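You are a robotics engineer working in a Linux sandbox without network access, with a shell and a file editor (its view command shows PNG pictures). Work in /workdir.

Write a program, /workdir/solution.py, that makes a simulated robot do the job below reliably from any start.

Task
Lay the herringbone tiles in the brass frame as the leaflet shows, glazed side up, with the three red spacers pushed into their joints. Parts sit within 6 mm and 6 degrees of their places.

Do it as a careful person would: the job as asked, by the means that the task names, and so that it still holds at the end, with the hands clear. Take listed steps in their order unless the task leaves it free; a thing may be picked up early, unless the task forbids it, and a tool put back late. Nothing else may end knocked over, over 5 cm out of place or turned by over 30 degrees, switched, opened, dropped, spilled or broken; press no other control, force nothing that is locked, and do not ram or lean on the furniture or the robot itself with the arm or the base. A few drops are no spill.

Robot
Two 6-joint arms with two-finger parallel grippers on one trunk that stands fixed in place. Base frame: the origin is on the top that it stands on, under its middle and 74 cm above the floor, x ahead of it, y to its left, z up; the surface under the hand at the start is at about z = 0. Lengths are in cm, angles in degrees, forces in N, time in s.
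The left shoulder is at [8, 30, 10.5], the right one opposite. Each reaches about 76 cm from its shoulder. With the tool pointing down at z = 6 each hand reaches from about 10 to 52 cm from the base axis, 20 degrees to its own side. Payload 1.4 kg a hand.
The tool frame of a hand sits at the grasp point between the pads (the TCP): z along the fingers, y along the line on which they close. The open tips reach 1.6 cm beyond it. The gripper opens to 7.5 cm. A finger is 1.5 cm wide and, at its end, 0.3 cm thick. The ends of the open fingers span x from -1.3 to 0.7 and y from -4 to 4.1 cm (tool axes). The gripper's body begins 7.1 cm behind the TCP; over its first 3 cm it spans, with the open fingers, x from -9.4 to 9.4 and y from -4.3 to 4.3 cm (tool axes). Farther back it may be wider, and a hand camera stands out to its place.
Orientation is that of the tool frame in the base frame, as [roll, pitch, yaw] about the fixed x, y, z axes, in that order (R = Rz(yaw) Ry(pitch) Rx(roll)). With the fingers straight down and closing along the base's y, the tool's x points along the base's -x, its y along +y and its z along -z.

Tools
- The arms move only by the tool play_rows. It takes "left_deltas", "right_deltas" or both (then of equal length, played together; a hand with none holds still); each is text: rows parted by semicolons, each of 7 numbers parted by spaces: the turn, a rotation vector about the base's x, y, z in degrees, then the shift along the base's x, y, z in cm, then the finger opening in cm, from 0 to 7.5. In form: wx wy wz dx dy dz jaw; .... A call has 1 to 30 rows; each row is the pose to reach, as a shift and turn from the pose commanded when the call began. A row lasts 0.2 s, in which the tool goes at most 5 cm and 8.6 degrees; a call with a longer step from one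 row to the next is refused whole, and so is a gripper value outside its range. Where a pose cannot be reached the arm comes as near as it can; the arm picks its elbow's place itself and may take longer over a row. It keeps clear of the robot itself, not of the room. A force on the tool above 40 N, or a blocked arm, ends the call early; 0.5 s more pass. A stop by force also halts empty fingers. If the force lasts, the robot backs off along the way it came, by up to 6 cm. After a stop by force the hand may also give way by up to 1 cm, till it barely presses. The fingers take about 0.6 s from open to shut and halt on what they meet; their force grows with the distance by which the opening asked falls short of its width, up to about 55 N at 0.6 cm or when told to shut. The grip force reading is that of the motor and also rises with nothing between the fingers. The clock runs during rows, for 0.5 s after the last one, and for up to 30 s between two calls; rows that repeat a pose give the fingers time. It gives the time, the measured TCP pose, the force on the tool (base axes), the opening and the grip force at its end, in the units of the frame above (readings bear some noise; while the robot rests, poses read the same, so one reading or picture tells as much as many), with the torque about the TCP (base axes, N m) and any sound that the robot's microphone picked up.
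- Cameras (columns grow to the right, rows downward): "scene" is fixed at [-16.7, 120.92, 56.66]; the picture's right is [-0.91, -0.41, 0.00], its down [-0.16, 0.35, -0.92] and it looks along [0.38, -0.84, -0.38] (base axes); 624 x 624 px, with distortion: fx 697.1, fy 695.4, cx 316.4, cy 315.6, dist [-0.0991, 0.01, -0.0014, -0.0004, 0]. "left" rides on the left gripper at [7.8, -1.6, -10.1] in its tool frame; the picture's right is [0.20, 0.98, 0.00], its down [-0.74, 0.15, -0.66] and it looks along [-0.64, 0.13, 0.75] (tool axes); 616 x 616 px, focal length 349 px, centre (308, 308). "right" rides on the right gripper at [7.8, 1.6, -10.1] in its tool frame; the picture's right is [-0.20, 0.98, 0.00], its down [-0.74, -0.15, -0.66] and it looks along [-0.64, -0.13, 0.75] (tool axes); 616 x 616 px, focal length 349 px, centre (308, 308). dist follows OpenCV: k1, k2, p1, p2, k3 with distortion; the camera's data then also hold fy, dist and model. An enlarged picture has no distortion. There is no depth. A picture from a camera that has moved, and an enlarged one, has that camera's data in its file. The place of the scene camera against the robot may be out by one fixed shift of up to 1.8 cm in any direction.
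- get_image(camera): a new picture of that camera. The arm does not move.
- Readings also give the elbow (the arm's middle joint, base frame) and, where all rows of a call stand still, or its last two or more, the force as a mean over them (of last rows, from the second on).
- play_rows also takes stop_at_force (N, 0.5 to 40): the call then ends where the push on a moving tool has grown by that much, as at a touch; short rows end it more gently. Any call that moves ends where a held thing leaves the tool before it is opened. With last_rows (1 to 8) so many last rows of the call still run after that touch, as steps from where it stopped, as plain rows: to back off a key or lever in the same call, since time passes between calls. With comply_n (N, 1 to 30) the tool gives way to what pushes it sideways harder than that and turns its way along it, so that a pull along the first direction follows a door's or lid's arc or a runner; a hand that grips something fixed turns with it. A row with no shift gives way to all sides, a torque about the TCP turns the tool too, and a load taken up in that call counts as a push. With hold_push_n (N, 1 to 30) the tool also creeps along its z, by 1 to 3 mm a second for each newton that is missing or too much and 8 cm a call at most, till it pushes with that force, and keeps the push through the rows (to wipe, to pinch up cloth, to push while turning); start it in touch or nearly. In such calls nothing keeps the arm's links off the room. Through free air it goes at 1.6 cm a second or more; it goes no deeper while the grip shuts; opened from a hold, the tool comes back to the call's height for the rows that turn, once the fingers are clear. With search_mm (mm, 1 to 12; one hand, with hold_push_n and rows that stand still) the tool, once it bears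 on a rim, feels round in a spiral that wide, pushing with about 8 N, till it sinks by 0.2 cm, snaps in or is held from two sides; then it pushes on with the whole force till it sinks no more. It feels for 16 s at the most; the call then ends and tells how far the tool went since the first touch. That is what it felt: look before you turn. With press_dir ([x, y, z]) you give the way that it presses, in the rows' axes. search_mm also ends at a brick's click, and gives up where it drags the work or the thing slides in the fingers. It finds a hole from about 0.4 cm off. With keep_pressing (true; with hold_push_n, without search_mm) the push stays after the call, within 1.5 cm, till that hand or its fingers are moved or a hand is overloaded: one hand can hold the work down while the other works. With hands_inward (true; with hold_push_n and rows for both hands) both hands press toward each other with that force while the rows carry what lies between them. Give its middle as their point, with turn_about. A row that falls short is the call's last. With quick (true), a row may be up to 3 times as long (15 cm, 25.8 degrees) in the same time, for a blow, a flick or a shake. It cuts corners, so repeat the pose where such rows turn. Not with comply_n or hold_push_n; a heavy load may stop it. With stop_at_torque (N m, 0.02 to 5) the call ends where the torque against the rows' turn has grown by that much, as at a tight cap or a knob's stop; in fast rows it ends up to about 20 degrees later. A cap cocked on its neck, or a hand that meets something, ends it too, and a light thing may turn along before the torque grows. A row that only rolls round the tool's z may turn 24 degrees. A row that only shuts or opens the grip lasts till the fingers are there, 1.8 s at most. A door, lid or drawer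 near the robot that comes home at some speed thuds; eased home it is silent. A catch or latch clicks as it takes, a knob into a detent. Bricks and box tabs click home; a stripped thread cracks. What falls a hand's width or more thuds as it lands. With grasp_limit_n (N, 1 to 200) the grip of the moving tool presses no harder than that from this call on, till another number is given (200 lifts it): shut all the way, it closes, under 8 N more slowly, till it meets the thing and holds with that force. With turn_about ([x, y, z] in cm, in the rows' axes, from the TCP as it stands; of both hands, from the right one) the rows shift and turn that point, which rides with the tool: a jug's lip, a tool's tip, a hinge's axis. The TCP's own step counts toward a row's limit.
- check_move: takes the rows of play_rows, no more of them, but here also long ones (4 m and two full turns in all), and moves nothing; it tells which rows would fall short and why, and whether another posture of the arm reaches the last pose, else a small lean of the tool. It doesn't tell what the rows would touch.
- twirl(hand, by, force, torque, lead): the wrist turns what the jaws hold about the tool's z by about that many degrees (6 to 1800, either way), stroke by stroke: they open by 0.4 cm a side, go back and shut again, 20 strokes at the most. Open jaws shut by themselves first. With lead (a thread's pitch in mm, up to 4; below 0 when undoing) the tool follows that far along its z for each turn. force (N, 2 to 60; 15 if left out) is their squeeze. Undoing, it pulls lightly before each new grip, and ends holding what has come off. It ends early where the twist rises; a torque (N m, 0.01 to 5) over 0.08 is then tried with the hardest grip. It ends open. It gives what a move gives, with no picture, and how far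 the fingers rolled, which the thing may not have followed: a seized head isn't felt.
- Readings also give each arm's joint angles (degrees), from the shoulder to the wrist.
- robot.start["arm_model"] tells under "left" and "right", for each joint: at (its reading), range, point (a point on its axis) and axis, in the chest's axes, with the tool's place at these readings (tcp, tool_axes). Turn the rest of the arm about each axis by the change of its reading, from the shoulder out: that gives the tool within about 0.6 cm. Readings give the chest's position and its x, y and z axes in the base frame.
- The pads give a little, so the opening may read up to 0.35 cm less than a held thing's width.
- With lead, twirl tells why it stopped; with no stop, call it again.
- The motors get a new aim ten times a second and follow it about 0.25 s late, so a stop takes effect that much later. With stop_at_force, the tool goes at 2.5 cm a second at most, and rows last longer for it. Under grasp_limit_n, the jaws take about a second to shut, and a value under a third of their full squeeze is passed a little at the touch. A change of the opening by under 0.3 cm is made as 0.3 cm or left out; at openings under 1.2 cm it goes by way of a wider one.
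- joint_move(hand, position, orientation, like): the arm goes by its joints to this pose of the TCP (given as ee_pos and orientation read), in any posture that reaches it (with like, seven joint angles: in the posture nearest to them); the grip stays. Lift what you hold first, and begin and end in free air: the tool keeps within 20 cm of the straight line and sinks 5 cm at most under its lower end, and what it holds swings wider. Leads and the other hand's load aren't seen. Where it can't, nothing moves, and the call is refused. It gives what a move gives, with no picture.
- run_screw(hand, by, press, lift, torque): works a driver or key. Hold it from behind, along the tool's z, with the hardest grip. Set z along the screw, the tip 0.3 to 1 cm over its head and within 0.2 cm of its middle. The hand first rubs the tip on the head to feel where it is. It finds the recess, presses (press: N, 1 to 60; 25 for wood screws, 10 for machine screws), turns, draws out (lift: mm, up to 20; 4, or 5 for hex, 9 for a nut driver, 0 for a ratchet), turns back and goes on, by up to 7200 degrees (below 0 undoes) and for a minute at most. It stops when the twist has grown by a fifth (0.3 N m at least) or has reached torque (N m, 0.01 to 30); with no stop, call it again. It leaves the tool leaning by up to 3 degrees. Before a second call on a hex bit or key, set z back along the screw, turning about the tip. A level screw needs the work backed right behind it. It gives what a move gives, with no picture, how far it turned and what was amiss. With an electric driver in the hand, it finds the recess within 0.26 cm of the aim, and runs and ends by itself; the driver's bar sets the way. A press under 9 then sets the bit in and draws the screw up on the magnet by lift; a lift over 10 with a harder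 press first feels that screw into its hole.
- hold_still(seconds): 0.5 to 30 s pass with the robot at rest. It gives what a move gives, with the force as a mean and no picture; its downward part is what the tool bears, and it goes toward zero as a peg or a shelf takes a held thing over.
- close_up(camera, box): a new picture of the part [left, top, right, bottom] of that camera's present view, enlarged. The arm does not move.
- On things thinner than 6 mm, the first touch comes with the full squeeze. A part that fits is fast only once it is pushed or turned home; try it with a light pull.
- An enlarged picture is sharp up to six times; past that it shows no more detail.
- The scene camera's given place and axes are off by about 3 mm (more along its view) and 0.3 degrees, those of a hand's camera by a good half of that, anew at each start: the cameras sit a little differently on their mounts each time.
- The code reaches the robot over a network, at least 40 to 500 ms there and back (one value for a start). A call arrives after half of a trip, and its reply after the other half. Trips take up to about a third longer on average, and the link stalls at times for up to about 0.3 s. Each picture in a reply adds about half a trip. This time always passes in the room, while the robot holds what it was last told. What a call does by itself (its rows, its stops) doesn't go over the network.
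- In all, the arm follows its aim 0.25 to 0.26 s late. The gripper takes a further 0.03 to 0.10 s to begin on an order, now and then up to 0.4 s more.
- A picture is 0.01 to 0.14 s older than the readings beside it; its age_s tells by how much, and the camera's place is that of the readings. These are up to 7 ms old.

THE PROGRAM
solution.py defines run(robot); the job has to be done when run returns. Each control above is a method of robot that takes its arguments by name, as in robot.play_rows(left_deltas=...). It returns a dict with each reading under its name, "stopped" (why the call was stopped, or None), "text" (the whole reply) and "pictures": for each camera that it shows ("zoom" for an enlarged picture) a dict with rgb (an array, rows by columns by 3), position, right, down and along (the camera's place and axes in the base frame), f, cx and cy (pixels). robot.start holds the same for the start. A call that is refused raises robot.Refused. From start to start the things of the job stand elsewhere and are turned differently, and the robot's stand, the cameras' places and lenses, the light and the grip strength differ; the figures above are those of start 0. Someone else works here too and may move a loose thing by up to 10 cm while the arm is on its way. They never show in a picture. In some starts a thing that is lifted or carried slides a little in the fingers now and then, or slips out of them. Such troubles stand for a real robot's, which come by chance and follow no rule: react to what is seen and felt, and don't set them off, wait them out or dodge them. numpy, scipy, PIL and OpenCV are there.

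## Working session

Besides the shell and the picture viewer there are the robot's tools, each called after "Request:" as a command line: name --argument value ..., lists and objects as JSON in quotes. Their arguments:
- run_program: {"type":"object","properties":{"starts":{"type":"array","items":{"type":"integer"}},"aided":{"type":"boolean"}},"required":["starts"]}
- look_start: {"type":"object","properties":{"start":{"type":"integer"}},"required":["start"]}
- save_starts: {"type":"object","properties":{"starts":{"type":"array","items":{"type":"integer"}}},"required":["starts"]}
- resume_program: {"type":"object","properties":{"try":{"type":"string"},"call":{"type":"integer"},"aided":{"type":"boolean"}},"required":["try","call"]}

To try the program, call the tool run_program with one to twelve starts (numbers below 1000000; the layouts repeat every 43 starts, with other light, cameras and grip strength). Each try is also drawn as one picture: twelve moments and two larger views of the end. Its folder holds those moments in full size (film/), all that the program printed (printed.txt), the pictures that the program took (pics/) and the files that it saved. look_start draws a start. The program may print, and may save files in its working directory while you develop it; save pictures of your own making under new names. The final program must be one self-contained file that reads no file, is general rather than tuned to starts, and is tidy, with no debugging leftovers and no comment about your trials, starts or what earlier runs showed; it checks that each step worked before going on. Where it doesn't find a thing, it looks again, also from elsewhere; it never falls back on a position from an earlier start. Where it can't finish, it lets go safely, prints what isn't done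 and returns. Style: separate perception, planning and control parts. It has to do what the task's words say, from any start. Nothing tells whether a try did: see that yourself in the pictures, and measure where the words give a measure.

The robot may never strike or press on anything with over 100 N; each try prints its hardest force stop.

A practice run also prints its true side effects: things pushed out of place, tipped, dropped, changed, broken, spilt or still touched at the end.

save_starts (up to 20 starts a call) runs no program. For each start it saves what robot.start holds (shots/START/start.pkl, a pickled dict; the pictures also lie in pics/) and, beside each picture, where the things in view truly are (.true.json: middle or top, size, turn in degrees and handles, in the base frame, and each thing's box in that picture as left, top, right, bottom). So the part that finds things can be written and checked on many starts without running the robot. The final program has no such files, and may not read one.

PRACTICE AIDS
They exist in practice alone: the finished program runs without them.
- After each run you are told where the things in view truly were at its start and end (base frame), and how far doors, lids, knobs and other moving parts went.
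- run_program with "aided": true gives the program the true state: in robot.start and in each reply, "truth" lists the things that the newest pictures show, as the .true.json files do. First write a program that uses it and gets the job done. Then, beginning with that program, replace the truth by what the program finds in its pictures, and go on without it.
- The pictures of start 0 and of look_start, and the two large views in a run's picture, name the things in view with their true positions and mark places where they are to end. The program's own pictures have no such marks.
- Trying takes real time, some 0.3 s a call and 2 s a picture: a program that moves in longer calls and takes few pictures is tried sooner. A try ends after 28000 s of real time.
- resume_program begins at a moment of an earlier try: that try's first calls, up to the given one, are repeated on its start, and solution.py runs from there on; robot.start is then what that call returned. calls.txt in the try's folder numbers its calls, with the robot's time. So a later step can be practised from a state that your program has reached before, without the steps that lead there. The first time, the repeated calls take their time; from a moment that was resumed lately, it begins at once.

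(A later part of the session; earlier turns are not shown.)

```bash
cd /workdir; cat src/p6_clearance.py
```

```text
# ======================================================================================
# Planning: keeping clear, ways and viewpoints
# ======================================================================================

ROBOT_BOXES = [Box(Pose([-1.0, 0, 20]), (5.8, 5.0, 20))] + [
    Box(Pose([4.6, 30.0 * sign, 3.0]), (5.0, 10.6, 3.0)) for sign in SIGN.values()]
LEAST_JOINT_MARGIN = 2.5
HOVER = 4.5


@lru_cache
def gripper_probes(side, gap):
    """Points on the gripper and its camera, in the tool's axes, and the room that each needs."""
    points = []
    for z in (TIP, 1.3, 1.0, 0.6, 0.1, -0.6, -1.4, -2.4, -3.6, -5.0, -6.6):
        low, high, thick = (np.interp(-z, -FINGER[:, 0], FINGER[:, k]) for k in (1, 2, 3))
        sides = [gap / 2 + thick] + [gap / 2] * (z > -1)
        points.append(grid(np.linspace(low, high, 4 if z > -3 else 6), sides + [-y for y in sides], [z]))
    points.append(grid(np.linspace(-9.4, 1.2, 6), np.linspace(-4.3, 4.3, 5), [-7.1, -10.1]))
    points.append(nominal_mount(side).apply(grid([-2.1, 0, 2.1], [-2.1, 0, 2.1], [0, -2.4])))
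    points = np.vstack(points)
    return points, np.interp(-points[:, 2], [-1.0, 0, 3, 7], [0.12, 0.15, 0.4, 0.7])


class Room:
    """The free space for one arm: its calibration and what stands in its way."""

    def __init__(self, side, world, angles, without=()):
        self.side, self.calibration = side, world.belief.calibration[side]
        self.boxes = world.obstacles(without) + ROBOT_BOXES
        self.failures = [pose for name, pose in world.failures if name == side]
        other = next(name for name in SIGN if name != side)
        hand = Box(tool_pose(other, angles[other]) @ Pose([0.3, 0, -6.0]), (10.5, 5.0, 8.0))
        self.other_arm = [hand] + [Box(Pose(centre), [0.8 * radius] * 3)
                                   for centre, radius in zip(*arm_balls(other, angles[other]))]

    def margin(self, poses):
        return joint_margin(self.calibration.angles_for(poses))

    def bad_record(self, poses):
        """A cost for tool poses like those from which a step has failed before."""
        return sum(3.0 * (norm(poses.p - failed.p) < 2) * (np.abs(poses.R - failed.R).max((-1, -2)) < 0.25)
                   for failed in self.failures)

    def clearance(self, poses, gap, load=None, with_other_arm=False):
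        """The room to spare, at each of an array of tool poses; negative where something touches."""
        probes, needs = gripper_probes(self.side, gap)
        centres, radii = arm_balls(self.side, self.calibration.angles_for(poses))
        hand = poses.apply(probes)
        folded = (norm(hand[:, -80:, None] - centres[:, None, :8]) - radii[:8]).min((1, 2))
        points = np.concatenate([hand, centres[:, 4:]] + ([] if load is None else [poses.apply(load)]), 1)
        needs = np.r_[needs, radii[4:] + 0.5, np.zeros(points.shape[1] - len(needs) - len(radii) + 4)]
        spare = np.minimum((points[..., 2] - needs).min(1), folded + 0.5)
        low, high = (points - needs[:, None]).min(1), (points + needs[:, None]).max(1)
        for box in self.boxes + self.other_arm * with_other_arm:
            corners = box.corners
            near = ((low < corners.max(0) + 3) & (high > corners.min(0) - 3)).all(1)
            if near.any():
                spare[near] = np.minimum(spare[near], (box.distance(points[near]) - needs).min(1))
        return np.minimum(spare, 3.0)

    def column_clearance(self, pose, gap):
        """The room to spare on the way straight down to a pose."""
        return self.clearance(pose.shifted(UP * np.array([[0], [0.7], [1.5], [3], [HOVER]])), gap).min()

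    def route(self, start, goal, gap, load=None):
        """Joint readings along a clear way from a posture to a tool pose, or None."""
        end = self.calibration.angles_for(goal)
        if joint_margin(end) < 0.5:
            return None
        ends = self.clearance(self.calibration.true_pose(np.array([start, end])), gap, load, True)
        wanted, best = min(1.2, ends.min() - 0.15), (-0.3, None)
        for stops in self.detours(start, end):
            way = np.vstack([sweep(self.side, a, b) for a, b in zip(stops, stops[1:])])
            spare = self.clearance(self.calibration.true_pose(way), gap, load, True).min()
            if spare >= wanted:
                return way
            best = max(best, (spare, way), key=lambda rated: rated[0])
        return best[1]

    def detours(self, start, end):
        def lifted(q, height):
            higher = joint_angles(self.side, tool_pose(self.side, q).raised(height))
            return np.clip(higher, JOINT_LOW + 1, JOINT_HIGH - 1)

        def tucked(q, radius=24):
            return np.r_[q[0], folded(radius, 16, 10), q[5]]

        def folded(radius, height, lean):
            angles = joint_angles(self.side, polar_pose(self.side, 0, radius, height, 0, lean))
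            return np.clip(angles, JOINT_LOW + 1, JOINT_HIGH - 1)[1:5]

        yield [start, end]
        for first, last in ((3, 0), (0, 3), (3, 3), (7, 7)):
            yield [start, lifted(start, first), lifted(end, last), end]
        for height, radius in ((0, 24), (3, 24), (3, 32), (3, 17)):
            up, over = lifted(start, height), lifted(end, height)
            yield [start, up, tucked(start, radius), over, end]
            yield [start, up, tucked(end, radius), over, end]
            yield [start, up, tucked(start, radius), tucked(end, radius), over, end]
        middle = (start + end) / 2
        for radius, height, lean, turn in grid([24, 32, 16, 40], [12, 20], [0, 25], [0, -25, 25]):
            between = np.r_[min(middle[0] + turn, JOINT_HIGH[0]), folded(radius, height, lean), middle[5]]
            yield [start, lifted(start, 2), between, lifted(end, 2), end]


def sweep(side, start, end):
    """Postures between two, in which the tool's height and reach change evenly."""
    first, last = tool_pose(side, start), tool_pose(side, end)
    count = int(max(np.abs(end - start).max() / 3, norm(last.p - first.p) / 1.5)) + 1
    share = np.linspace(0, 1, count + 1)[1:, None]
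    plain = start + share * (end - start)
    turret = about_z(-SIGN[side] * np.r_[start[0], plain[:, 0]])
    a, b = (first.p - shoulder(side)) @ turret[0], (last.p - shoulder(side)) @ turret[-1]
    places = shoulder(side) + (turret[1:] @ (a + share * (b - a))[..., None])[..., 0]
    even = joint_angles(side, Pose(places, tool_pose(side, plain).R))
    return even if joint_margin(even).min() > 0.5 and np.abs(even - plain).max() < 40 else plain


@lru_cache
def open_view(side):
    """A hand's camera in the tool's axes, and where its picture shows past the open fingers."""
    camera, mask = Camera(nominal_mount(side), 35.0, (31, 31)), np.zeros((62, 62), np.uint8)
    for hull in gripper_hulls(WIDE_OPEN):
        fill_hull(mask, camera, hull)
    mask[[0, 1, -2, -1]], mask[:, [0, 1, -2, -1]] = 1, 1
    return camera, (mask == 0).astype(np.uint8)


def viewpoints(rooms, points, avoid=(), favourite=None):
    """Arms and tool poses, best first, from which points show; avoid lists camera places tried."""
    middle, options = points.mean(0), []
    for side, room in rooms.items():
        ahead, z, yaw, lean = grid([-22, -14, -8, -3, 1, 4, 7], [6.5, 10, 14], np.arange(-105, 106, 35), [0, 15, 30]).T
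        turned = heading(middle - shoulder(side)) + yaw
        places = middle + about_z(turned)[:, :, 0] * ahead[:, None] + UP * (z + 0.1 * lean)[:, None]
        poses = Pose(places, hand_turn(turned, lean))
        camera, shown = open_view(side)
        pixels, depth = camera.project(poses.inverse.apply(points))
        eyes = (poses @ camera.pose).p
        cost = (norm(eyes - middle) / 10 + np.maximum(angle_between(eyes - middle, UP) - 30, 0) / 14 + np.abs(yaw) / 200
                + 4 * (1 - (sample(shown, pixels, 0) * (depth > 3)).mean(1)) + 0.8 * (side != favourite)
                + room.bad_record(poses)
                + sum(3 * np.exp(-(angle_between(eyes - middle, eye - middle) / 25) ** 2) for eye in avoid))
        options += [(cost[k], side, poses[k], eyes[k]) for k in np.flatnonzero(room.margin(poses) > 5)]
    for _, side, pose, eye in sorted(options, key=lambda option: option[0]):
        tall = [box for box in rooms[side].boxes if box.corners[:, 2].max() > 6]
        if (not any(box.hides(eye, points).mean() > 0.3 for box in tall)
                and rooms[side].clearance(Pose.stack([pose]), WIDE_OPEN)[0] > 1.5):
            yield side, pose
```

```bash
cd /workdir; cat src/p7_transfers.py
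```

```text
# ======================================================================================
# Planning: grasps and transfers
# ======================================================================================

GRIP_DEPTH = 0.55
TILE_OPENINGS, TILE_RELEASE = (6.4, 5.8, 5.35), 5.35
SPACER_OPENINGS, SPACER_RELEASE = (3.4, 2.6), 3.2
# A spacer whose knob can't be taken is gripped anyhow, with the fingers this wide to begin with.
ROUGH_OPENING = 4.6

# A grasp is the tool's pose in the thing's axes; lean is its angle from square to the thing.
Hold = namedtuple("Hold", "side grasp lean opening cost")
# The target is the thing's pose as it is let go; final tells whether that is at its goal.
Transfer = namedtuple("Transfer", "hold target final cost")


@lru_cache
def tile_grasps(long):
    """Grasps across a tile's width, with their leans and costs."""
    yaw, lean, offset = grid([0, 180] if long else [0, 90, 180, 270], [0, 8, 16, 24, 32, 40, -10, -22],
                             [0, -1.5, 1.5, -2.8, 2.8] if long else [0, -0.9, 0.9]).T
    turns = hand_turn(yaw, lean)
    corners = Pose(R=turns).apply(grid(FINGER[0, 1:3], [0], [TIP]))
    places = about_z(yaw)[:, :, 0] * offset[:, None] - corners.mean(1)
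    places[:, 2] = -GRIP_DEPTH - np.abs(lean) / 400 - corners[:, :, 2].min(1)
    return Pose(places, turns), lean, np.where(lean < 0, -lean / 12, (lean / 20) ** 2) + np.abs(offset) * 0.9


@lru_cache
def spacer_grasps():
    """Grasps across a spacer's knob, as low as the flange allows, with their leans and costs."""
    leans = np.array([0, 15, 30, 42, 56, 68, 78, 90, 104, -15, -30, -45, -60, -70, -80, -92, -104])
    finger = gripper_probes("left", 2 * Spacer.KNOB)[0]
    places = []
    for lean in leans:
        turn = hand_turn(0.0, lean)
        pad = turn @ [0.1, 0, TIP - (0.5 if abs(lean) < 50 else 0.35)]
        near = finger @ turn.T - pad
        places.append(UP * max(1.15, 0.55 - near[norm(near[:, :2]) < Spacer.FLANGE + 0.1, 2].min()) - pad)
    yaw, k = grid(np.arange(0, 360, 10), np.arange(len(leans))).T
    lean = leans[k.astype(int)]
    return Pose(R=about_z(yaw)) @ Pose(np.array(places)[k.astype(int)], hand_turn(0.0, lean)), lean, np.abs(lean) / 30


def strain(room, poses):
    """A cost for tool poses that lie near the joints' ends, or have let a step down before."""
    hovers = poses.raised(HOVER)
    margin = np.minimum(room.margin(poses), room.margin(hovers))
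    cost = np.maximum(16 - margin, 0) ** 2 / 80 + room.bad_record(hovers)
    return np.where(margin > LEAST_JOINT_MARGIN, cost, np.inf)


def clear_holds(room, pose, grasps, leans, costs, openings, angles):
    """Those of some grasps that an arm can take on a thing at a pose."""
    tools, holds = pose @ grasps, []
    costs = costs + strain(room, tools)
    if angles:
        away = np.abs(room.calibration.angles_for(tools.raised(HOVER)) - angles[room.side]).max(1)
        costs = costs + np.minimum(away, 14) / 14
    left = np.flatnonzero(np.isfinite(costs) & (tools.R[:, 2, 2] < -0.55))
    for rank, opening in enumerate(openings):
        if not len(left):
            break
        spare = np.min([room.clearance(tools[left].raised(height), opening) for height in (0, 1.2, HOVER)], 0)
        holds += [Hold(room.side, grasps[k], leans[k], opening, costs[k] + 0.7 * rank + 3 * max(0.15 - room_left, 0))
                  for k, room_left in zip(left, spare) if room_left >= 0]
        left = left[spare < 0]
    return holds


def find_holds(rooms, thing, pose, angles=None):
    """The ways to take a thing that lies at a pose; with the arms' angles, near ones cost less."""
    kind = (*tile_grasps(thing.long), TILE_OPENINGS) if isinstance(thing, Tile) else (*spacer_grasps(), SPACER_OPENINGS)
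    return [hold for room in rooms.values() for hold in clear_holds(room, pose, *kind, angles)]


def rough_holds(rooms, spacer, angles):
    """Ways to take a spacer across its middle, however it lies; their lean is from the vertical."""
    yaw, lean = grid(np.arange(0, 360, 15), [0, 12, 22, 30, 37, 43, -15]).T
    turns = hand_turn(yaw, lean)
    tips = Pose(R=turns).apply(grid(FINGER[0, 1:3], [0], [TIP]))
    bottom = spacer.pose.apply(spacer.hull)[:, 2].min()
    places = spacer.middle - turns @ [0, 0, TIP - 0.8]
    places[:, 2] = max(bottom, 0) + 0.35 - tips[:, :, 2].min(1)
    grasps = spacer.pose.inverse @ Pose(places, turns)
    return [hold for room in rooms.values()
            for hold in clear_holds(room, spacer.pose, grasps, lean, 16 + np.abs(lean) / 30, [ROUGH_OPENING], angles)]


def release_pose(room, thing, grasp, goal, most_drop=1.15):
    """The lowest pose of a thing above its goal at which the fingers can open, or None.

    A finger that brushes a neighbour as it opens would shove the tile aside, so it keeps well above.
    """
    drops, opening, spare = ((np.arange(0.04, most_drop, 0.04), TILE_RELEASE + 0.3, 0.18) if isinstance(thing, Tile)
                             else (np.zeros(1), SPACER_RELEASE, -0.02))
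    tools = (goal @ grasp).shifted(drops[:, None] * UP)
    free = np.flatnonzero(room.clearance(tools, opening) >= spare)
    if len(free) and room.column_clearance(tools[free[0]], opening) >= -0.02:
        return goal.raised(drops[free[0]])
    return None


def direct_transfer(rooms, thing, holds, goals):
    """The best way to take a thing straight to one of its goal's equivalent poses, or None."""
    options = []
    for side, room in rooms.items():
        own = [hold for hold in holds if hold.side == side and -32 < hold.lean < 26 and hold.opening != ROUGH_OPENING]
        for goal in goals if own else []:
            strains = strain(room, goal @ Pose.stack([hold.grasp for hold in own]))
            options += [(hold.cost + extra, hold, goal) for hold, extra in zip(own, strains) if np.isfinite(extra)]
    for cost, hold, goal in sorted(options, key=lambda option: option[0])[:60]:
        if target := release_pose(rooms[hold.side], thing, hold.grasp, goal):
            return Transfer(hold, target, True, cost)
    return None


def free_spots(world, thing):
    """Places on the bare table, and how much room there is around each."""
    spots = grid(np.arange(6, 52, 2.0), np.arange(-60, 61, 2.0), [0.5])
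    room = np.min([box.distance(spots) for box in world.obstacles([thing]) + ROBOT_BOXES], 0)
    inside = np.array([cv2.pointPolygonTest(world.table, (x, y), True) for x, y, _ in spots])
    room = np.minimum(room, inside + 3)
    return spots[room > 2.8] * [1, 1, 0], room[room > 2.8]


def footprint_room(room, thing, pose):
    """The distance from a thing at a pose to the nearest other thing, save what it lies on."""
    points = pose.apply(thing.hull)
    bottom = points[..., 2].min() + 0.15
    return np.min([box.distance(points).min(-1) for box in room.boxes if box.corners[:, 2].max() > bottom], 0)


def resting_choices(thing, hold):
    """The leans of the tool at which a held thing can be set down, with a cost for each.

    A spacer that is let go at under about 50 degrees rights itself; else it has to be laid down.
    """
    if isinstance(thing, Tile) or hold.opening == ROUGH_OPENING:
        return [(np.clip(hold.lean, -22, 43), 0.0)]
    leans = np.clip(hold.lean, [-26, -15, 0, 0], [38, 30, 20, 8])
    choices = {lean: abs(hold.lean - lean) / 18 for lean in leans if abs(hold.lean - lean) < 53}
    lying = hold.lean - np.sign(hold.lean) * 108
    return list(choices.items()) + [(lying, 6.0)] * bool(-26 < lying < 42)


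def toppled(spacer, pose):
    """The pose in which a spacer comes to rest when it is let go on the table."""
    points, down = spacer.hull - Spacer.MIDDLE, unit(-pose.R[2] - [0.05, 0, 0])
    for _ in range(200):
        lowest = points[np.argmax(points @ down)]
        down = unit(down - 0.01 * unit(lowest - (lowest @ down) * down))
    down = pose.R @ down
    return set_down(spacer, pose.p * [1, 1, 0], rotation(unit(np.cross(down, -UP)) * angle_between(down, -UP)) @ pose.R)


def onward_cost(rooms, thing, pose, goals):
    """What it will take to bring a thing to its goal, once it is let go at a pose."""
    holds = find_holds(rooms, thing, pose if isinstance(thing, Tile) else toppled(thing, pose))
    direct = direct_transfer(rooms, thing, holds, goals)
    return min(direct.cost if direct else np.inf, 14 + min([hold.cost for hold in holds], default=16))


def staging_options(world, rooms, thing, holds, goals):
    """Holds and poses for setting a thing down on the table, each with a first guess of its cost."""
    spots, space = free_spots(world, thing)
    reach = {side: norm(spots[:, :2] - shoulder(side)[:2]) for side in SIGN}
    stretch = {side: norm(goals[0].p[:2] - shoulder(side)[:2]) for side in SIGN}
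    onward = np.min([np.maximum(np.abs(reach[side] - 31) - 7, 0) ** 2 / 30 + np.maximum(stretch[side] - 44, 0) ** 2 / 25
                     for side in SIGN], 0)
    onward = onward + np.maximum((7.5 if isinstance(thing, Tile) and thing.long else 6.0) - space, 0) * 0.6
    options = []
    for side, room in rooms.items() if len(spots) else []:
        kinds = {}
        for hold in sorted((hold for hold in holds if hold.side == side), key=lambda hold: -hold.cost):
            kinds[hold.lean, hold.opening == ROUGH_OPENING] = hold
        near = np.argsort(onward + np.maximum(reach[side] - 44, 0) / 4 + np.maximum(24 - reach[side], 0) / 4)[:120]
        k, turn = grid(near, np.arange(-90, 91, 30)).T
        k = k.astype(int)
        yaw = heading(spots[k] - shoulder(side)) + turn
        for hold in kinds.values():
            for lean, extra in resting_choices(thing, hold):
                poses = set_down(thing, spots[k], hand_turn(yaw, lean) @ hold.grasp.R.T)
                cost = hold.cost + extra + onward[k] + strain(room, poses @ hold.grasp) + np.abs(turn) / 200
                best = [i for each in np.unique(turn) for i in np.argsort(np.where(turn == each, cost, np.inf))[:25]]
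                options += [(cost[i], hold, poses[i]) for i in best if np.isfinite(cost[i])]
    return sorted(options, key=lambda option: option[0])


def staged_transfer(world, rooms, thing, holds, goals):
    """The best way to set a thing down where it can be taken up better, or None."""
    tile, tried = isinstance(thing, Tile), []
    best = Transfer(None, None, False, np.inf)
    for cost, hold, pose in staging_options(world, rooms, thing, holds, goals)[:1500]:
        if len(tried) > 11 or cost + 6 > best.cost:
            break
        room, opening = rooms[hold.side], TILE_OPENINGS[0] if tile else max(hold.opening, SPACER_OPENINGS[0])
        if (any(norm(pose.p - old.p) < 9 and np.abs(pose.R - old.R).max() < 0.35 for old in tried)
                or footprint_room(room, thing, pose) < (1.2 if tile else 1.8)
                or room.column_clearance(pose @ hold.grasp, opening) < 0):
            continue
        tried.append(pose)
        cost += 4 + onward_cost(rooms, thing, pose, goals)
        best = min(best, Transfer(hold, pose, False, cost), key=lambda transfer: transfer.cost)
    return best if tried else None


def set_down(thing, spots, turns):
    """Poses of a thing that just touch the table at some spots."""
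    lowest = Pose(R=turns).apply(thing.hull)[..., 2].min(-1)
    return Pose(spots + UP * (0.05 - lowest)[..., None], turns)


def plan_transfer(world, rooms, thing, angles, goals, final=True):
    """The next move of a thing on the way to its goal, or only to a handy place; None if there is none."""
    holds = find_holds(rooms, thing, thing.pose, angles)
    direct = direct_transfer(rooms, thing, holds, goals) if final else None
    if direct and direct.cost < 6.5:
        return direct
    if isinstance(thing, Spacer):
        holds += rough_holds(rooms, thing, angles)
    staged = staged_transfer(world, rooms, thing, holds, goals)
    return min(filter(None, (direct, staged)), key=lambda transfer: transfer.cost, default=None)


def present_hold(side, thing, opening):
    """The hold on a thing whose pose is given in the tool's axes."""
    grasp = thing.pose.inverse
    return Hold(side, grasp, np.degrees(np.arctan2(-grasp.R[2, 0], -grasp.R[2, 2])), opening, 0.0)


# ======================================================================================
# Planning: sliding a tile under the fingertips, and fitting parts into their gaps
# ======================================================================================

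SLIDE_OPENING = 2.0
# Touch is the tool's pose in the tile's axes; the target is the tile's pose at the end.
Slide = namedtuple("Slide", "side touch target cost")


def touches(side, tile):
    """Tool poses with both fingertips on a tile's face, in the tile's axes, and their costs."""
    x, y, turn, lean = grid([0, -2, 2, -3.3, 3.3] if tile.long else [0, -0.9, 0.9], [0, -0.9, 0.9],
                            [0, -25, 25, -60, 60, -90, 90], [0, 14, 26, 36, 44]).T
    turns = hand_turn(heading(tile.pose.p - shoulder(side)) + turn - tile.pose.yaw, lean)
    corners = Pose(R=turns).apply(grid(FINGER[0, 1:3], [0], [TIP]))
    lowest = np.where((lean > 0)[:, None], corners[np.arange(len(x)), corners[:, :, 2].argmin(1)], corners.mean(1))
    return Pose(np.stack([x, y, 0 * x], 1) - lowest, turns), np.hypot(x, y) / 2 + np.abs(turn) / 100 + lean / 30


def plan_slide(rooms, tile, targets, costs):
    """The best way to slide a tile to one of some poses, or None."""
    options = []
    for side, room in rooms.items():
        touch, cost = touches(side, tile)
        cost = cost + strain(room, tile.pose @ touch)
        usable = np.flatnonzero(np.isfinite(cost))
        options += [Slide(side, touch[k], target, cost[k] + extra + more) for target, extra in zip(targets, costs)
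                    for k, more in zip(usable, strain(room, target @ touch[usable])) if np.isfinite(more)]
    for slide in sorted(options, key=lambda option: option.cost)[:300]:
        start, end = tile.pose @ slide.touch, slide.target @ slide.touch
        way = Pose.stack([start.nudged(share * start.step_to(end)).raised(0.15) for share in np.linspace(0, 1, 5)])
        room = rooms[slide.side]
        if room.clearance(way, SLIDE_OPENING).min() > 0 and room.column_clearance(way[0], SLIDE_OPENING) > 0:
            return slide
    return None


def plan_fetch(rooms, tile):
    """A slide that brings a tile which can't be grasped nearer and into the open, or None."""
    room = rooms["left"]
    way, length = grid(np.arange(0, 360, 20), [2.5, 5, 8, 11]).T
    shifts = about_z(way)[:, :, 0] * length[:, None]
    start = footprint_room(room, tile, tile.pose)
    passing = np.min([footprint_room(room, tile, tile.pose.shifted(shifts * share))
                      for share in np.linspace(0.125, 1, 8)], 0)

    def drawback(poses):
        reach = np.min([norm((poses.p - shoulder(side))[..., :2]) for side in SIGN], 0)
        return np.maximum(np.abs(reach - 31) - 10, 0) + 2 * np.maximum(2.5 - footprint_room(room, tile, poses), 0)

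    targets = tile.pose.shifted(shifts)
    gain = drawback(tile.pose) - drawback(targets)
    useful = np.flatnonzero((passing > min(start - 0.05, 0.4)) & (gain > 0.8))
    useful = useful[np.argsort(-gain[useful])[:12]]
    return plan_slide(rooms, tile, targets[useful], length[useful] / 10 - gain[useful]) if len(useful) else None


def centred(pose, points, boxes):
    """The pose near a given one at which some points keep farthest from the boxes all round."""
    def moved(step):
        return pose.nudged(np.array([step[0], step[1], 0, 0, 0, step[2]]))

    def misfit(step):
        placed = moved(step).apply(points)
        return np.concatenate([np.exp(-box.distance(placed) / 0.24) for box in near] + [step * [1.0, 1.0, 0.12]])

    near = [box for box in boxes if box.distance(pose.apply(points)).min() < 1]
    return moved(least_squares(misfit, np.zeros(3), bounds=([-0.3, -0.3, -3], [0.3, 0.3, 3]), diff_step=1e-3).x)


class Panel:
    """The pattern in the frame: the parts' places, and which parts lie in them."""
    SHIFT, TURN = 0.52, 5.2

    def __init__(self, world):
        self.world = world

    def nominal(self, place):
        return self.world.frame.pose @ cell_pose(place.row, place.column, LAID_TOP, place.yaw)

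    @staticmethod
    def outline(place):
        """The points of a part that have to pass between its neighbours."""
        if isinstance(place, Junction):
            return np.vstack([grid([0], [-0.9, -0.6, 0.6, 0.9], [-0.4]), grid([0.6, 0.9], [0], [-0.4])])
        return Tile(place.colour, place.long, None).edges().points[1::3] * [1, 1, 0] - UP * 0.6

    def goal(self, place):
        """A part's pose, set midway between its neighbours as they lie."""
        laid = {tile.slot: tile for tile in self.world.tiles if tile.slot}
        boxes = [box for slot in SLOTS if slot != place
                 for box in (laid.get(slot) or Tile(slot.colour, slot.long, self.nominal(slot))).boxes()]
        return centred(self.nominal(place), self.outline(place), boxes + self.world.frame.boxes()[:4])

    def goals(self, place):
        """The poses that a part's symmetry makes equal to its goal."""
        period = 360 if isinstance(place, Junction) else 180 if place.long else 90
        goal = self.goal(place)
        return [goal @ Pose(R=about_z(yaw)) for yaw in np.arange(0.0, 360, period)]

    def goal_like(self, place, pose):
        """The one of a place's equal goals that is turned most like a pose."""
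        return min(self.goals(place), key=lambda goal: norm(goal.step_to(pose)[3:]))

    def offset(self, thing, place):
        """The step from a place to a part, in the place's axes."""
        nominal = self.nominal(place)
        return Pose().step_to(nominal.inverse @ (thing.aligned(nominal) if isinstance(thing, Tile) else thing.pose))

    def near(self, thing, place, shift, turn):
        if isinstance(thing, Tile) != isinstance(place, Slot) or (isinstance(thing, Tile) and not thing.like(place)):
            return False
        offset = self.offset(thing, place)
        return norm(offset[:2]) < shift and abs(offset[5]) < turn

    def take_stock(self):
        """Notes for each part the place in which it lies."""
        for tile in self.world.tiles:
            lies_flat = tile.flat and abs(tile.pose.p[2] - LAID_TOP) < 0.2
            tile.slot = next((slot for slot in SLOTS if lies_flat and self.near(tile, slot, self.SHIFT, self.TURN)), None)
        for spacer in self.world.spacers:
            stands = spacer.measured and spacer.pose.tilt < 8 and spacer.pose.p[2] < LAID_TOP + 0.35
            spacer.junction = next((junction for junction in JUNCTIONS
                                    if stands and self.near(spacer, junction, 0.6, 12)), None)

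    def empty(self, places):
        taken = [tile.slot for tile in self.world.tiles] + [spacer.junction for spacer in self.world.spacers]
        return [place for place in places if place not in taken]

    def crooked(self, tile):
        """Whether a laid tile takes up so much of a joint that its neighbour may not fit."""
        step = Pose().step_to(self.goal(tile.slot).inverse @ tile.aligned(self.nominal(tile.slot)))
        return (np.abs(step[:2]) + np.radians(abs(step[5])) * tile.half[1::-1]).max() > 0.27

    def hindrances(self, place):
        """The laid tiles that leave a place too little room, and would not once set straight."""
        points = self.goal(place).apply(self.outline(place))
        least, gains = 0.085 if isinstance(place, Junction) else 0.15, {}
        for tile in self.world.tiles:
            gap = tile.boxes()[0].distance(points).min()
            if tile.slot and gap < least:
                gains[tile] = tile.boxes(self.goal(tile.slot))[0].distance(points).min() - gap
        return [tile for tile in sorted(gains, key=gains.get, reverse=True) if gains[tile] > 0.05]

    def over_frame(self, thing):
        local = self.world.frame.pose.local(thing.pose.apply(thing.hull))
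        return np.abs(local[:, :2]).max(1).min() < RIM_OUTER + 0.6
```

```bash
cd /workdir; cat src/p8_control.py src/p9_hands.py
```

```text
# ======================================================================================
# Control
# ======================================================================================

class Setback(Exception):
    """A step that didn't work out; the job looks again and plans anew."""


def call(robot, control, **arguments):
    try:
        return getattr(robot, control)(**arguments)
    except robot.Refused as refusal:
        raise Setback(f"{control} was refused ({refusal})") from refusal


class Arm:
    """One arm. Poses given to it are true ones; it steers by the difference from its readings.

    The soft joints trail the command. That lag is made up for only as far as friction explains
    it, so that an arm that has met something doesn't wind up against it.
    """
    ROW_SHIFT, ROW_TURN, MOST_ROWS = 3.6, 7.0, 24
    FRICTION_SHIFT, FRICTION_TURN = 0.6, 1.0

    def __init__(self, robot, side, world):
        self.robot, self.side, self.world = robot, side, world
        self.optics = Optics(side)
        self.jaw, self.held, self.hold, self.parked = WIDE_OPEN, None, None, False
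        self.residual, self.way_back = np.zeros(6), None
        self.read(robot.start)
        self.command = self.reading

    def read(self, reply):
        turn = Rotation.from_euler("xyz", reply[f"{self.side}_orientation"], degrees=True).as_matrix()
        self.reading = Pose(reply[f"{self.side}_ee_pos"], turn)
        self.q = joint_angles(self.side, self.reading)
        self.gap = reply[f"{self.side}_finger_gap"]
        self.force = np.array(reply[f"{self.side}_wrist_force"])

    @property
    def calibration(self):
        return self.world.belief.calibration[self.side]

    @property
    def tool(self):
        """The true pose of the tool, as the readings and the last picture tell it."""
        return self.calibration.true_pose(self.q).nudged(self.residual)

    def seen_at(self, tool):
        self.residual = self.calibration.true_pose(self.q).step_to(tool)

    @property
    def lag(self):
        return self.reading.step_to(self.command)

    @property
    def friction_lag(self):
        lag = self.lag.reshape(2, 3)
        most = np.array([self.FRICTION_SHIFT, self.FRICTION_TURN])
        return (unit(lag) * np.minimum(norm(lag), most)[:, None]).ravel()

    def play(self, commands, jaw=None, **options):
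        """Plays a row for each commanded pose; it is a setback if the robot stops early."""
        self.jaw, self.parked = self.jaw if jaw is None else jaw, False
        steps = [self.command.step_to(command) for command in commands]
        rows = "; ".join(" ".join(f"{value:.3f}" for value in (*step[3:], *step[:3], self.jaw)) for step in steps)
        reply = call(self.robot, "play_rows", **{f"{self.side}_deltas": rows}, **options)
        self.read(reply)
        stopped = reply["stopped"] or next((key for key in reply if "out of reach" in key), None)
        self.command = self.reading if stopped else commands[-1]
        if stopped:
            raise Setback(f"the {self.side} arm stopped ({stopped})")

    def follow(self, way, jaw=None, pace=1.0):
        """Goes along joint readings through free air, setting off and arriving gently."""
        way = np.vstack([joint_angles(self.side, self.command), way])
        poses = tool_pose(self.side, way)
        lengths = [max(norm(step[:3]) / self.ROW_SHIFT, norm(step[3:]) / self.ROW_TURN, 1e-6)
                   for step in (poses[k].step_to(poses[k + 1]) for k in range(len(way) - 1))]
        marks = np.r_[0, np.cumsum(lengths)] / pace
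        speeds = np.ones(int(np.ceil(marks[-1] + 1.0)))
        speeds[[0, -1]] = 0.5
        times = np.cumsum(speeds) / speeds.sum() * marks[-1]
        postures = np.stack([np.interp(times, marks, joint) for joint in way.T], 1)
        for part in np.array_split(postures, -(-len(postures) // self.MOST_ROWS)):
            self.play(list(tool_pose(self.side, part)), jaw)
            if norm(self.lag[:3]) > 2.5:
                raise Setback(f"the {self.side} arm is held up on its way")
        self.command = self.reading.nudged(self.friction_lag)

    def reading_for(self, target):
        return tool_pose(self.side, self.calibration.angles_for(target.nudged(-self.residual)))

    def ramp(self, step, count, jaw=None):
        """Moves the command by a step in some rows, and waits a row for the tool."""
        shares = np.r_[np.linspace(0, 1, min(int(count) + 1, self.MOST_ROWS) + 1)[1:], 1]
        self.play([self.command.nudged(share * step) for share in shares], jaw)

    def glide(self, target, jaw=None, pace=1.0):
        """Goes straight to a pose."""
        step = self.command.step_to(self.reading_for(target).nudged(self.friction_lag))
        self.ramp(step, max(norm(step[:3]) / 1.5, norm(step[3:]) / 5) / pace, jaw)

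    def error(self, target):
        """How far the fingertips are from where a pose has them, and the turn that is missing."""
        step = self.tool.step_to(target)
        return target.apply(UP * TIP) - self.tool.apply(UP * TIP), step[3:]

    def settle(self, target, tolerance=0.05, tries=4):
        """Works against the joints' friction till the tool is at a pose."""
        for _ in range(tries):
            shift, turn = self.error(target)
            if norm(shift) < tolerance and norm(turn) < 8 * tolerance:
                break
            self.glide(target)

    def set_jaw(self, jaw, **options):
        self.play([self.command], jaw, **options)

    def push(self, shift, turn=(0.0, 0.0, 0.0)):
        """Moves the command slowly by a step, whatever the tool does."""
        self.ramp(np.r_[shift, turn], max(norm(shift) / 0.6, norm(turn) / 3))

    def ease_off(self):
        """Takes back the part of the command that only presses on something."""
        if norm(self.lag[:3]) > 0.45:
            self.push(*(-self.lag * (1 - 0.2 / norm(self.lag[:3]))).reshape(2, 3))


class Rig:
    """The robot as a whole: moves that keep clear of things, and pictures that go into the map."""
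    PARK = (60, 11, 15, 25, 10)

    def __init__(self, robot, world):
        self.robot, self.world = robot, world
        self.arms = {side: Arm(robot, side, world) for side in SIGN}
        self.aim = None

    @property
    def angles(self):
        return {side: arm.q for side, arm in self.arms.items()}

    def room(self, side, without=()):
        return Room(side, self.world, self.angles, without)

    def rooms(self, without=()):
        return {side: self.room(side, without) for side in SIGN}

    def travel(self, arm, target, jaw=None):
        """Takes an arm to a pose in free air, with the other one out of the way."""
        self.aim = (arm.side, target)
        for other in self.arms.values():
            if other is not arm:
                self.park(other)
        self.move(arm, target, jaw)

    def move(self, arm, target, jaw=None):
        load = np.vstack([box.corners for box in arm.held.boxes()]) if arm.held else None
        way = self.room(arm.side).route(arm.q, target, round(arm.gap, 1) if arm.held else WIDE_OPEN, load)
        back, arm.way_back = arm.way_back, None
        if way is None:
            if back is not None and not arm.held:
                arm.follow(back)
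            raise Setback(f"no clear way for the {arm.side} arm")
        arm.way_back = np.vstack([way[::-1], arm.q])
        if np.abs(way[-1] - arm.q).max() > 12:
            arm.residual = np.zeros(6)
        arm.follow(way, jaw, 0.75 if arm.held else 1.0)

    def park(self, arm):
        if not arm.parked:
            self.move(arm, arm.calibration.true_pose(joint_angles(arm.side, polar_pose(arm.side, *self.PARK))))
            arm.parked = True

    def picture(self, arm):
        data = call(self.robot, "get_image", camera=arm.side)["pictures"][arm.side]
        return Picture(data, arm.optics, self.angles, arm.gap)

    def enlarged(self, arm, camera, point, half):
        """An enlarged picture of the surroundings, half cm each way, of a point."""
        centre, depth = camera.project(point)
        size = 2 * camera.centre.mean()
        reach = np.clip(half * camera.f / depth, size / 12, size / 3)
        centre = np.clip(centre, reach, size - reach)
        box = [int(value) for value in (*(centre - reach), *(centre + reach))]
        data = call(self.robot, "close_up", camera=arm.side, box=box)["pictures"]["zoom"]
        return Picture(data, arm.optics, self.angles, arm.gap)

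    def look(self, arm, picture=None):
        """Takes a picture into the map; gives its view and the things seen in it."""
        view, seen = self.world.digest(picture or self.picture(arm), arm.held)
        arm.seen_at(view.tool)
        return view, seen

# ======================================================================================
# Control: taking, setting down and pushing things
# ======================================================================================

class Hands:
    """The handling steps; each checks its outcome and raises a Setback if it has failed."""
    SLIDE_PRESS = 0.55
    FULL_GRIP, LIGHT_GRIP = 200, 8
    # A tile drops between fingers that are barely open, which keeps it from drifting sideways.
    GUIDING = TILE_WIDTH + 0.18
    # Where to feel for the joint, about the spot at which the pictures have it.
    PECKS = [(0, 0), (0.14, 0.14), (-0.14, -0.14), (0.14, -0.14), (-0.14, 0.14),
             (0.28, 0), (-0.28, 0), (0, 0.28), (0, -0.28)]

    def __init__(self, rig):
        self.rig, self.world = rig, rig.world

    def inspect(self, arm, thing):
        """Measures a resting thing from where the arm is; tells whether it showed well enough."""
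        view, seen = self.rig.look(arm)
        if isinstance(thing, Tile) or thing not in seen:
            return thing in seen
        enlarged = self.rig.enlarged(arm, view.camera, thing.middle, 2.9)
        return self.world.measure_spacer(thing, view_of(enlarged, view.tool))

    def withdraw(self, arm, height=HOVER):
        """Goes straight up, or as far as the joints allow."""
        room = self.rig.room(arm.side)
        rise = next((rise for rise in (height, height * 0.7) if room.margin(arm.tool.raised(rise)) > 1), height * 0.4)
        arm.glide(arm.tool.raised(rise))

    def pick(self, arm, thing, hold):
        """Takes a thing from the hover above it."""
        tile, rough = isinstance(thing, Tile), hold.opening == ROUGH_OPENING
        above = 1.3 if tile else 2.6 if rough else 1.9
        arm.glide((thing.pose @ hold.grasp).raised(above + 0.1), hold.opening)
        if tile and hold.opening < TILE_OPENINGS[0]:
            self.rig.look(arm)
        grasp = thing.pose @ hold.grasp
        arm.settle(grasp.raised(above), 0.1, tries=2)
        arm.glide(grasp, pace=0.5)
        arm.settle(grasp, 0.08)
        note("pick: down", arm.error(grasp), arm.force)  #DEV
        shift = arm.error(grasp)[0]
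        if norm(shift[:2]) > 0.3 or shift[2] < -0.25:
            self.world.disturb(thing)
            raise Setback(f"the fingers met something on their way down to the {thing}")
        arm.set_jaw(0.0, grasp_limit_n=self.LIGHT_GRIP if rough else self.FULL_GRIP)
        note("pick: shut", arm.error(grasp), arm.gap)  #DEV
        if not self.fits(arm.gap, thing, hold):
            arm.set_jaw(hold.opening)
            self.world.disturb(thing)
            raise Setback(f"the fingers didn't close on the {thing}")
        self.world.take_off(thing)
        thing.pose = arm.tool.inverse @ thing.pose
        arm.held, arm.hold = thing, hold
        arm.glide(arm.tool.raised(0.8), pace=0.4)
        self.check_grip(arm)
        self.withdraw(arm, HOVER - 0.8)
        self.check_grip(arm)

    @staticmethod
    def fits(gap, thing, hold):
        """Whether the opening of the shut fingers is that of a good grip on a thing."""
        if hold.opening == ROUGH_OPENING:
            return 0.9 < gap < 3.4
        width = TILE_WIDTH if isinstance(thing, Tile) else 2 * Spacer.KNOB
        return width - 0.42 < gap < width + 0.15

    def check_grip(self, arm):
        if not self.fits(arm.gap, arm.held, arm.hold):
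            raise Setback(f"the {arm.held} has slipped in the fingers")

    def look_holding(self, arm):
        """Measures the held thing and the surroundings; tells whether the thing showed."""
        self.check_grip(arm)
        picture, thing = self.rig.picture(arm), arm.held
        if isinstance(thing, Tile):
            measured = measure_held_tile(picture, thing)
        else:
            measured = measure_held_spacer(self.rig.enlarged(arm, picture.camera(Pose()), thing.middle, 2.6), thing)
        self.rig.look(arm, picture)
        note("held", measured, thing.pose.p, rotation_vector(thing.pose.R @ DOWN), "residual", arm.residual)  #DEV
        return measured

    def let_go(self, arm, *openings):
        arm.ease_off()
        thing = arm.held
        arm.held, thing.pose = None, arm.tool @ thing.pose
        self.world.put_on(thing)
        for opening in openings:
            arm.set_jaw(opening)
        arm.glide(arm.tool.raised(1.0), pace=0.5)
        self.withdraw(arm, HOVER - 1.0)

    def abandon(self, arm):
        """Opens the fingers after the held thing has got away from them."""
        self.world.lose(arm.held, arm.tool.p)
        arm.held = None
        arm.set_jaw(TILE_RELEASE)

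    def carry(self, arm, target):
        self.rig.travel(arm, (target @ arm.held.pose.inverse).raised(HOVER))
        self.check_grip(arm)

    def set_aside(self, arm, target):
        """Sets the held thing down on the table."""
        thing, tile = arm.held, isinstance(arm.held, Tile)
        self.carry(arm, target)
        self.look_holding(arm)
        room = self.rig.room(arm.side)
        if not tile:
            target = set_down(thing, target.p * [1, 1, 0], arm.tool.R @ thing.pose.R)
        tool = target @ thing.pose.inverse
        opening = TILE_OPENINGS[1] if tile else max(arm.hold.opening, SPACER_OPENINGS[0])
        spare = room.clearance(Pose.stack([tool]), opening)[0]
        if footprint_room(room, thing, target) < 0.6 or room.margin(tool) < 1 or spare < -0.6:
            raise Setback(f"there is no room for the {thing} at the chosen place")
        tool = tool.raised(max(-spare - 0.1, 0))
        arm.glide(tool.raised(0.8))
        arm.glide(tool, pace=0.4)
        self.check_grip(arm)
        self.let_go(arm, opening)

    def lower_and_leave(self, arm):
        """Sets the held thing down on whatever lies under it."""
        points = (arm.tool @ arm.held.pose).apply(arm.held.hull)
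        arm.glide(arm.tool.raised(0.1 - (points[:, 2] - self.world.ground(points)).min()), pace=0.5)
        self.let_go(arm, arm.gap + 1.0)

    def slide(self, arm, tile, touch, goal):
        """Slides a tile under the fingertips, from the hover above it; goal gives its aim.

        The soft arm winds up by about a centimetre before the tile follows, so it goes by sight.
        """
        def missing():
            return tile.aligned(goal()).step_to(goal()) * [1, 1, 0, 0, 0, 1]

        arm.glide((tile.pose @ touch).raised(0.9), SLIDE_OPENING)
        if tile not in self.rig.look(arm)[1]:
            raise Setback(f"the {tile} doesn't show under the fingers")
        arm.settle((tile.pose @ touch).raised(0.5), 0.15, tries=2)
        arm.glide(tile.pose @ touch, pace=0.5)
        arm.push(-UP * self.SLIDE_PRESS)
        note("slide: down", arm.error(tile.pose @ touch), arm.lag[:3], arm.force)  #DEV
        slack = unit(missing()[:3]) * 0.4
        for _ in range(12):
            step = missing()
            note("slide", step, arm.lag[:3], arm.force, tile.pose.p)  #DEV
            if (norm(step[:2]) < 0.07 and abs(step[5]) < 0.9) or norm(arm.lag[:2]) > 2.5:
                break
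            grip = arm.tool.inverse @ tile.pose
            move = arm.tool.step_to(tile.pose.nudged(step) @ grip.inverse)
            arm.push(move[:3] + slack, move[3:])
            slack = 0
            tile.pose = tile.pose.nudged(tile.pose.step_to(arm.tool @ grip) * [1, 1, 0, 0, 0, 1])
            self.world.disturb(tile)
            if tile not in self.rig.look(arm)[1]:
                break
        arm.push(-arm.lag[:3] * [0.8, 0.8, 0], -0.8 * arm.lag[3:])
        arm.ease_off()
        self.withdraw(arm)
        self.world.disturb(tile)

    def lay(self, arm, target, goal):
        """Lowers the held tile into its place; goal gives that place as the map has it."""
        tile = arm.held
        self.carry(arm, target)

        def aim():
            """The tool's pose for letting go, and the height of the tile's face at that."""
            if not self.look_holding(arm):
                raise Setback(f"the {tile} doesn't show between the fingers")
            room = self.rig.room(arm.side)
            release = release_pose(room, tile, tile.pose.inverse, goal(), most_drop=1.6)
            if release is None or room.margin(release @ tile.pose.inverse) < 1:
                raise Setback(f"the {tile} can't be laid as it is held")
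            return release @ tile.pose.inverse, release.p[2]

        def align(level, tolerance):
            """Brings the tile over its place at a level; tells whether it got down that far."""
            for _ in range(4):
                tool, release = aim()
                pose = tool.raised(max(level - release, 0))
                shift, turn = arm.error(pose)
                note("lay: align", round(level, 2), shift, turn, arm.lag[:3])  #DEV
                if shift[2] < -0.3 and arm.lag[2] < -0.55:
                    return False
                if norm(shift[:2]) < tolerance and abs(turn[2]) < 8 * tolerance and abs(shift[2]) < 0.15:
                    break
                arm.settle(pose, tolerance / 2, tries=3)
            return True

        over, inside = LAID_TOP + TILE_THICK + 0.35, LAID_TOP + 0.25
        for _ in range(2):
            tool, release = aim()
            arm.glide(tool.raised(max(over - release, 0)))
            align(over, 0.09)
            arm.glide(arm.tool.raised(max(inside, release) - (arm.tool @ tile.pose).p[2]), pace=0.3)
            if align(inside, 0.08):
                break
            self.withdraw(arm, 2.5)
        else:
            raise Setback(f"the {tile} doesn't go down into its place")
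        if release < inside:
            arm.glide(arm.tool.raised(release - inside), pace=0.3)
        self.let_go(arm, self.GUIDING, TILE_RELEASE)

    def insert(self, arm, target, goal):
        """Feels the held spacer's blades into their joint and pushes them home."""
        spacer, above = arm.held, Spacer.BLADE + 0.25
        self.carry(arm, target)

        def aim(offset=(0, 0)):
            if not (self.look_holding(arm) and spacer.turn_known):
                raise Setback("the spacer doesn't show between the fingers")
            tool = goal() @ Pose([*offset, 0]) @ spacer.pose.inverse
            room = self.rig.room(arm.side)
            if room.margin(tool) < 1 or room.clearance(Pose.stack([tool]), SPACER_RELEASE)[0] < -0.2:
                raise Setback("the spacer can't be put in as it is held")
            return tool

        tool = aim()
        arm.glide(tool.raised(above + 0.8))
        for offset in self.PECKS:
            arm.glide(tool.raised(above), pace=0.5)
            for _ in range(4):
                tool = aim(offset)
                shift, turn = arm.error(tool.raised(above))
                note("insert: above", offset, shift, turn)  #DEV
                arm.settle(tool.raised(above), 0.04)
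                if norm(shift[:2]) < 0.1 and norm(turn) < 1.5:
                    break
            for height in (0.6, 0.25, -0.3):
                arm.glide(tool.raised(height), pace=0.3)
                note("insert: down", height, arm.error(tool), arm.force, arm.lag[:3])  #DEV
            if arm.error(tool)[0][2] > -0.5:
                break
            arm.ease_off()
        else:
            raise Setback("the spacer doesn't find its joint")
        self.press_home(arm, tool)
        if self.look_holding(arm) and (arm.tool @ spacer.pose).p[2] > LAID_TOP + 0.3:
            raise Setback("the spacer doesn't go all the way into its joint")
        self.let_go(arm, SPACER_RELEASE)

    @staticmethod
    def press_home(arm, tool):
        """Presses down firmly, and harder while the tool stays above a pose."""
        for _ in range(9):
            arm.push(-UP * 0.5)
            note("insert: press", arm.error(tool), arm.force, arm.lag[:3])  #DEV
            seated = arm.error(tool)[0][2] > -0.12
            if -arm.lag[2] > (1.7 if seated else 4.0) or arm.force[2] > 26:
                break
        arm.ease_off()
```

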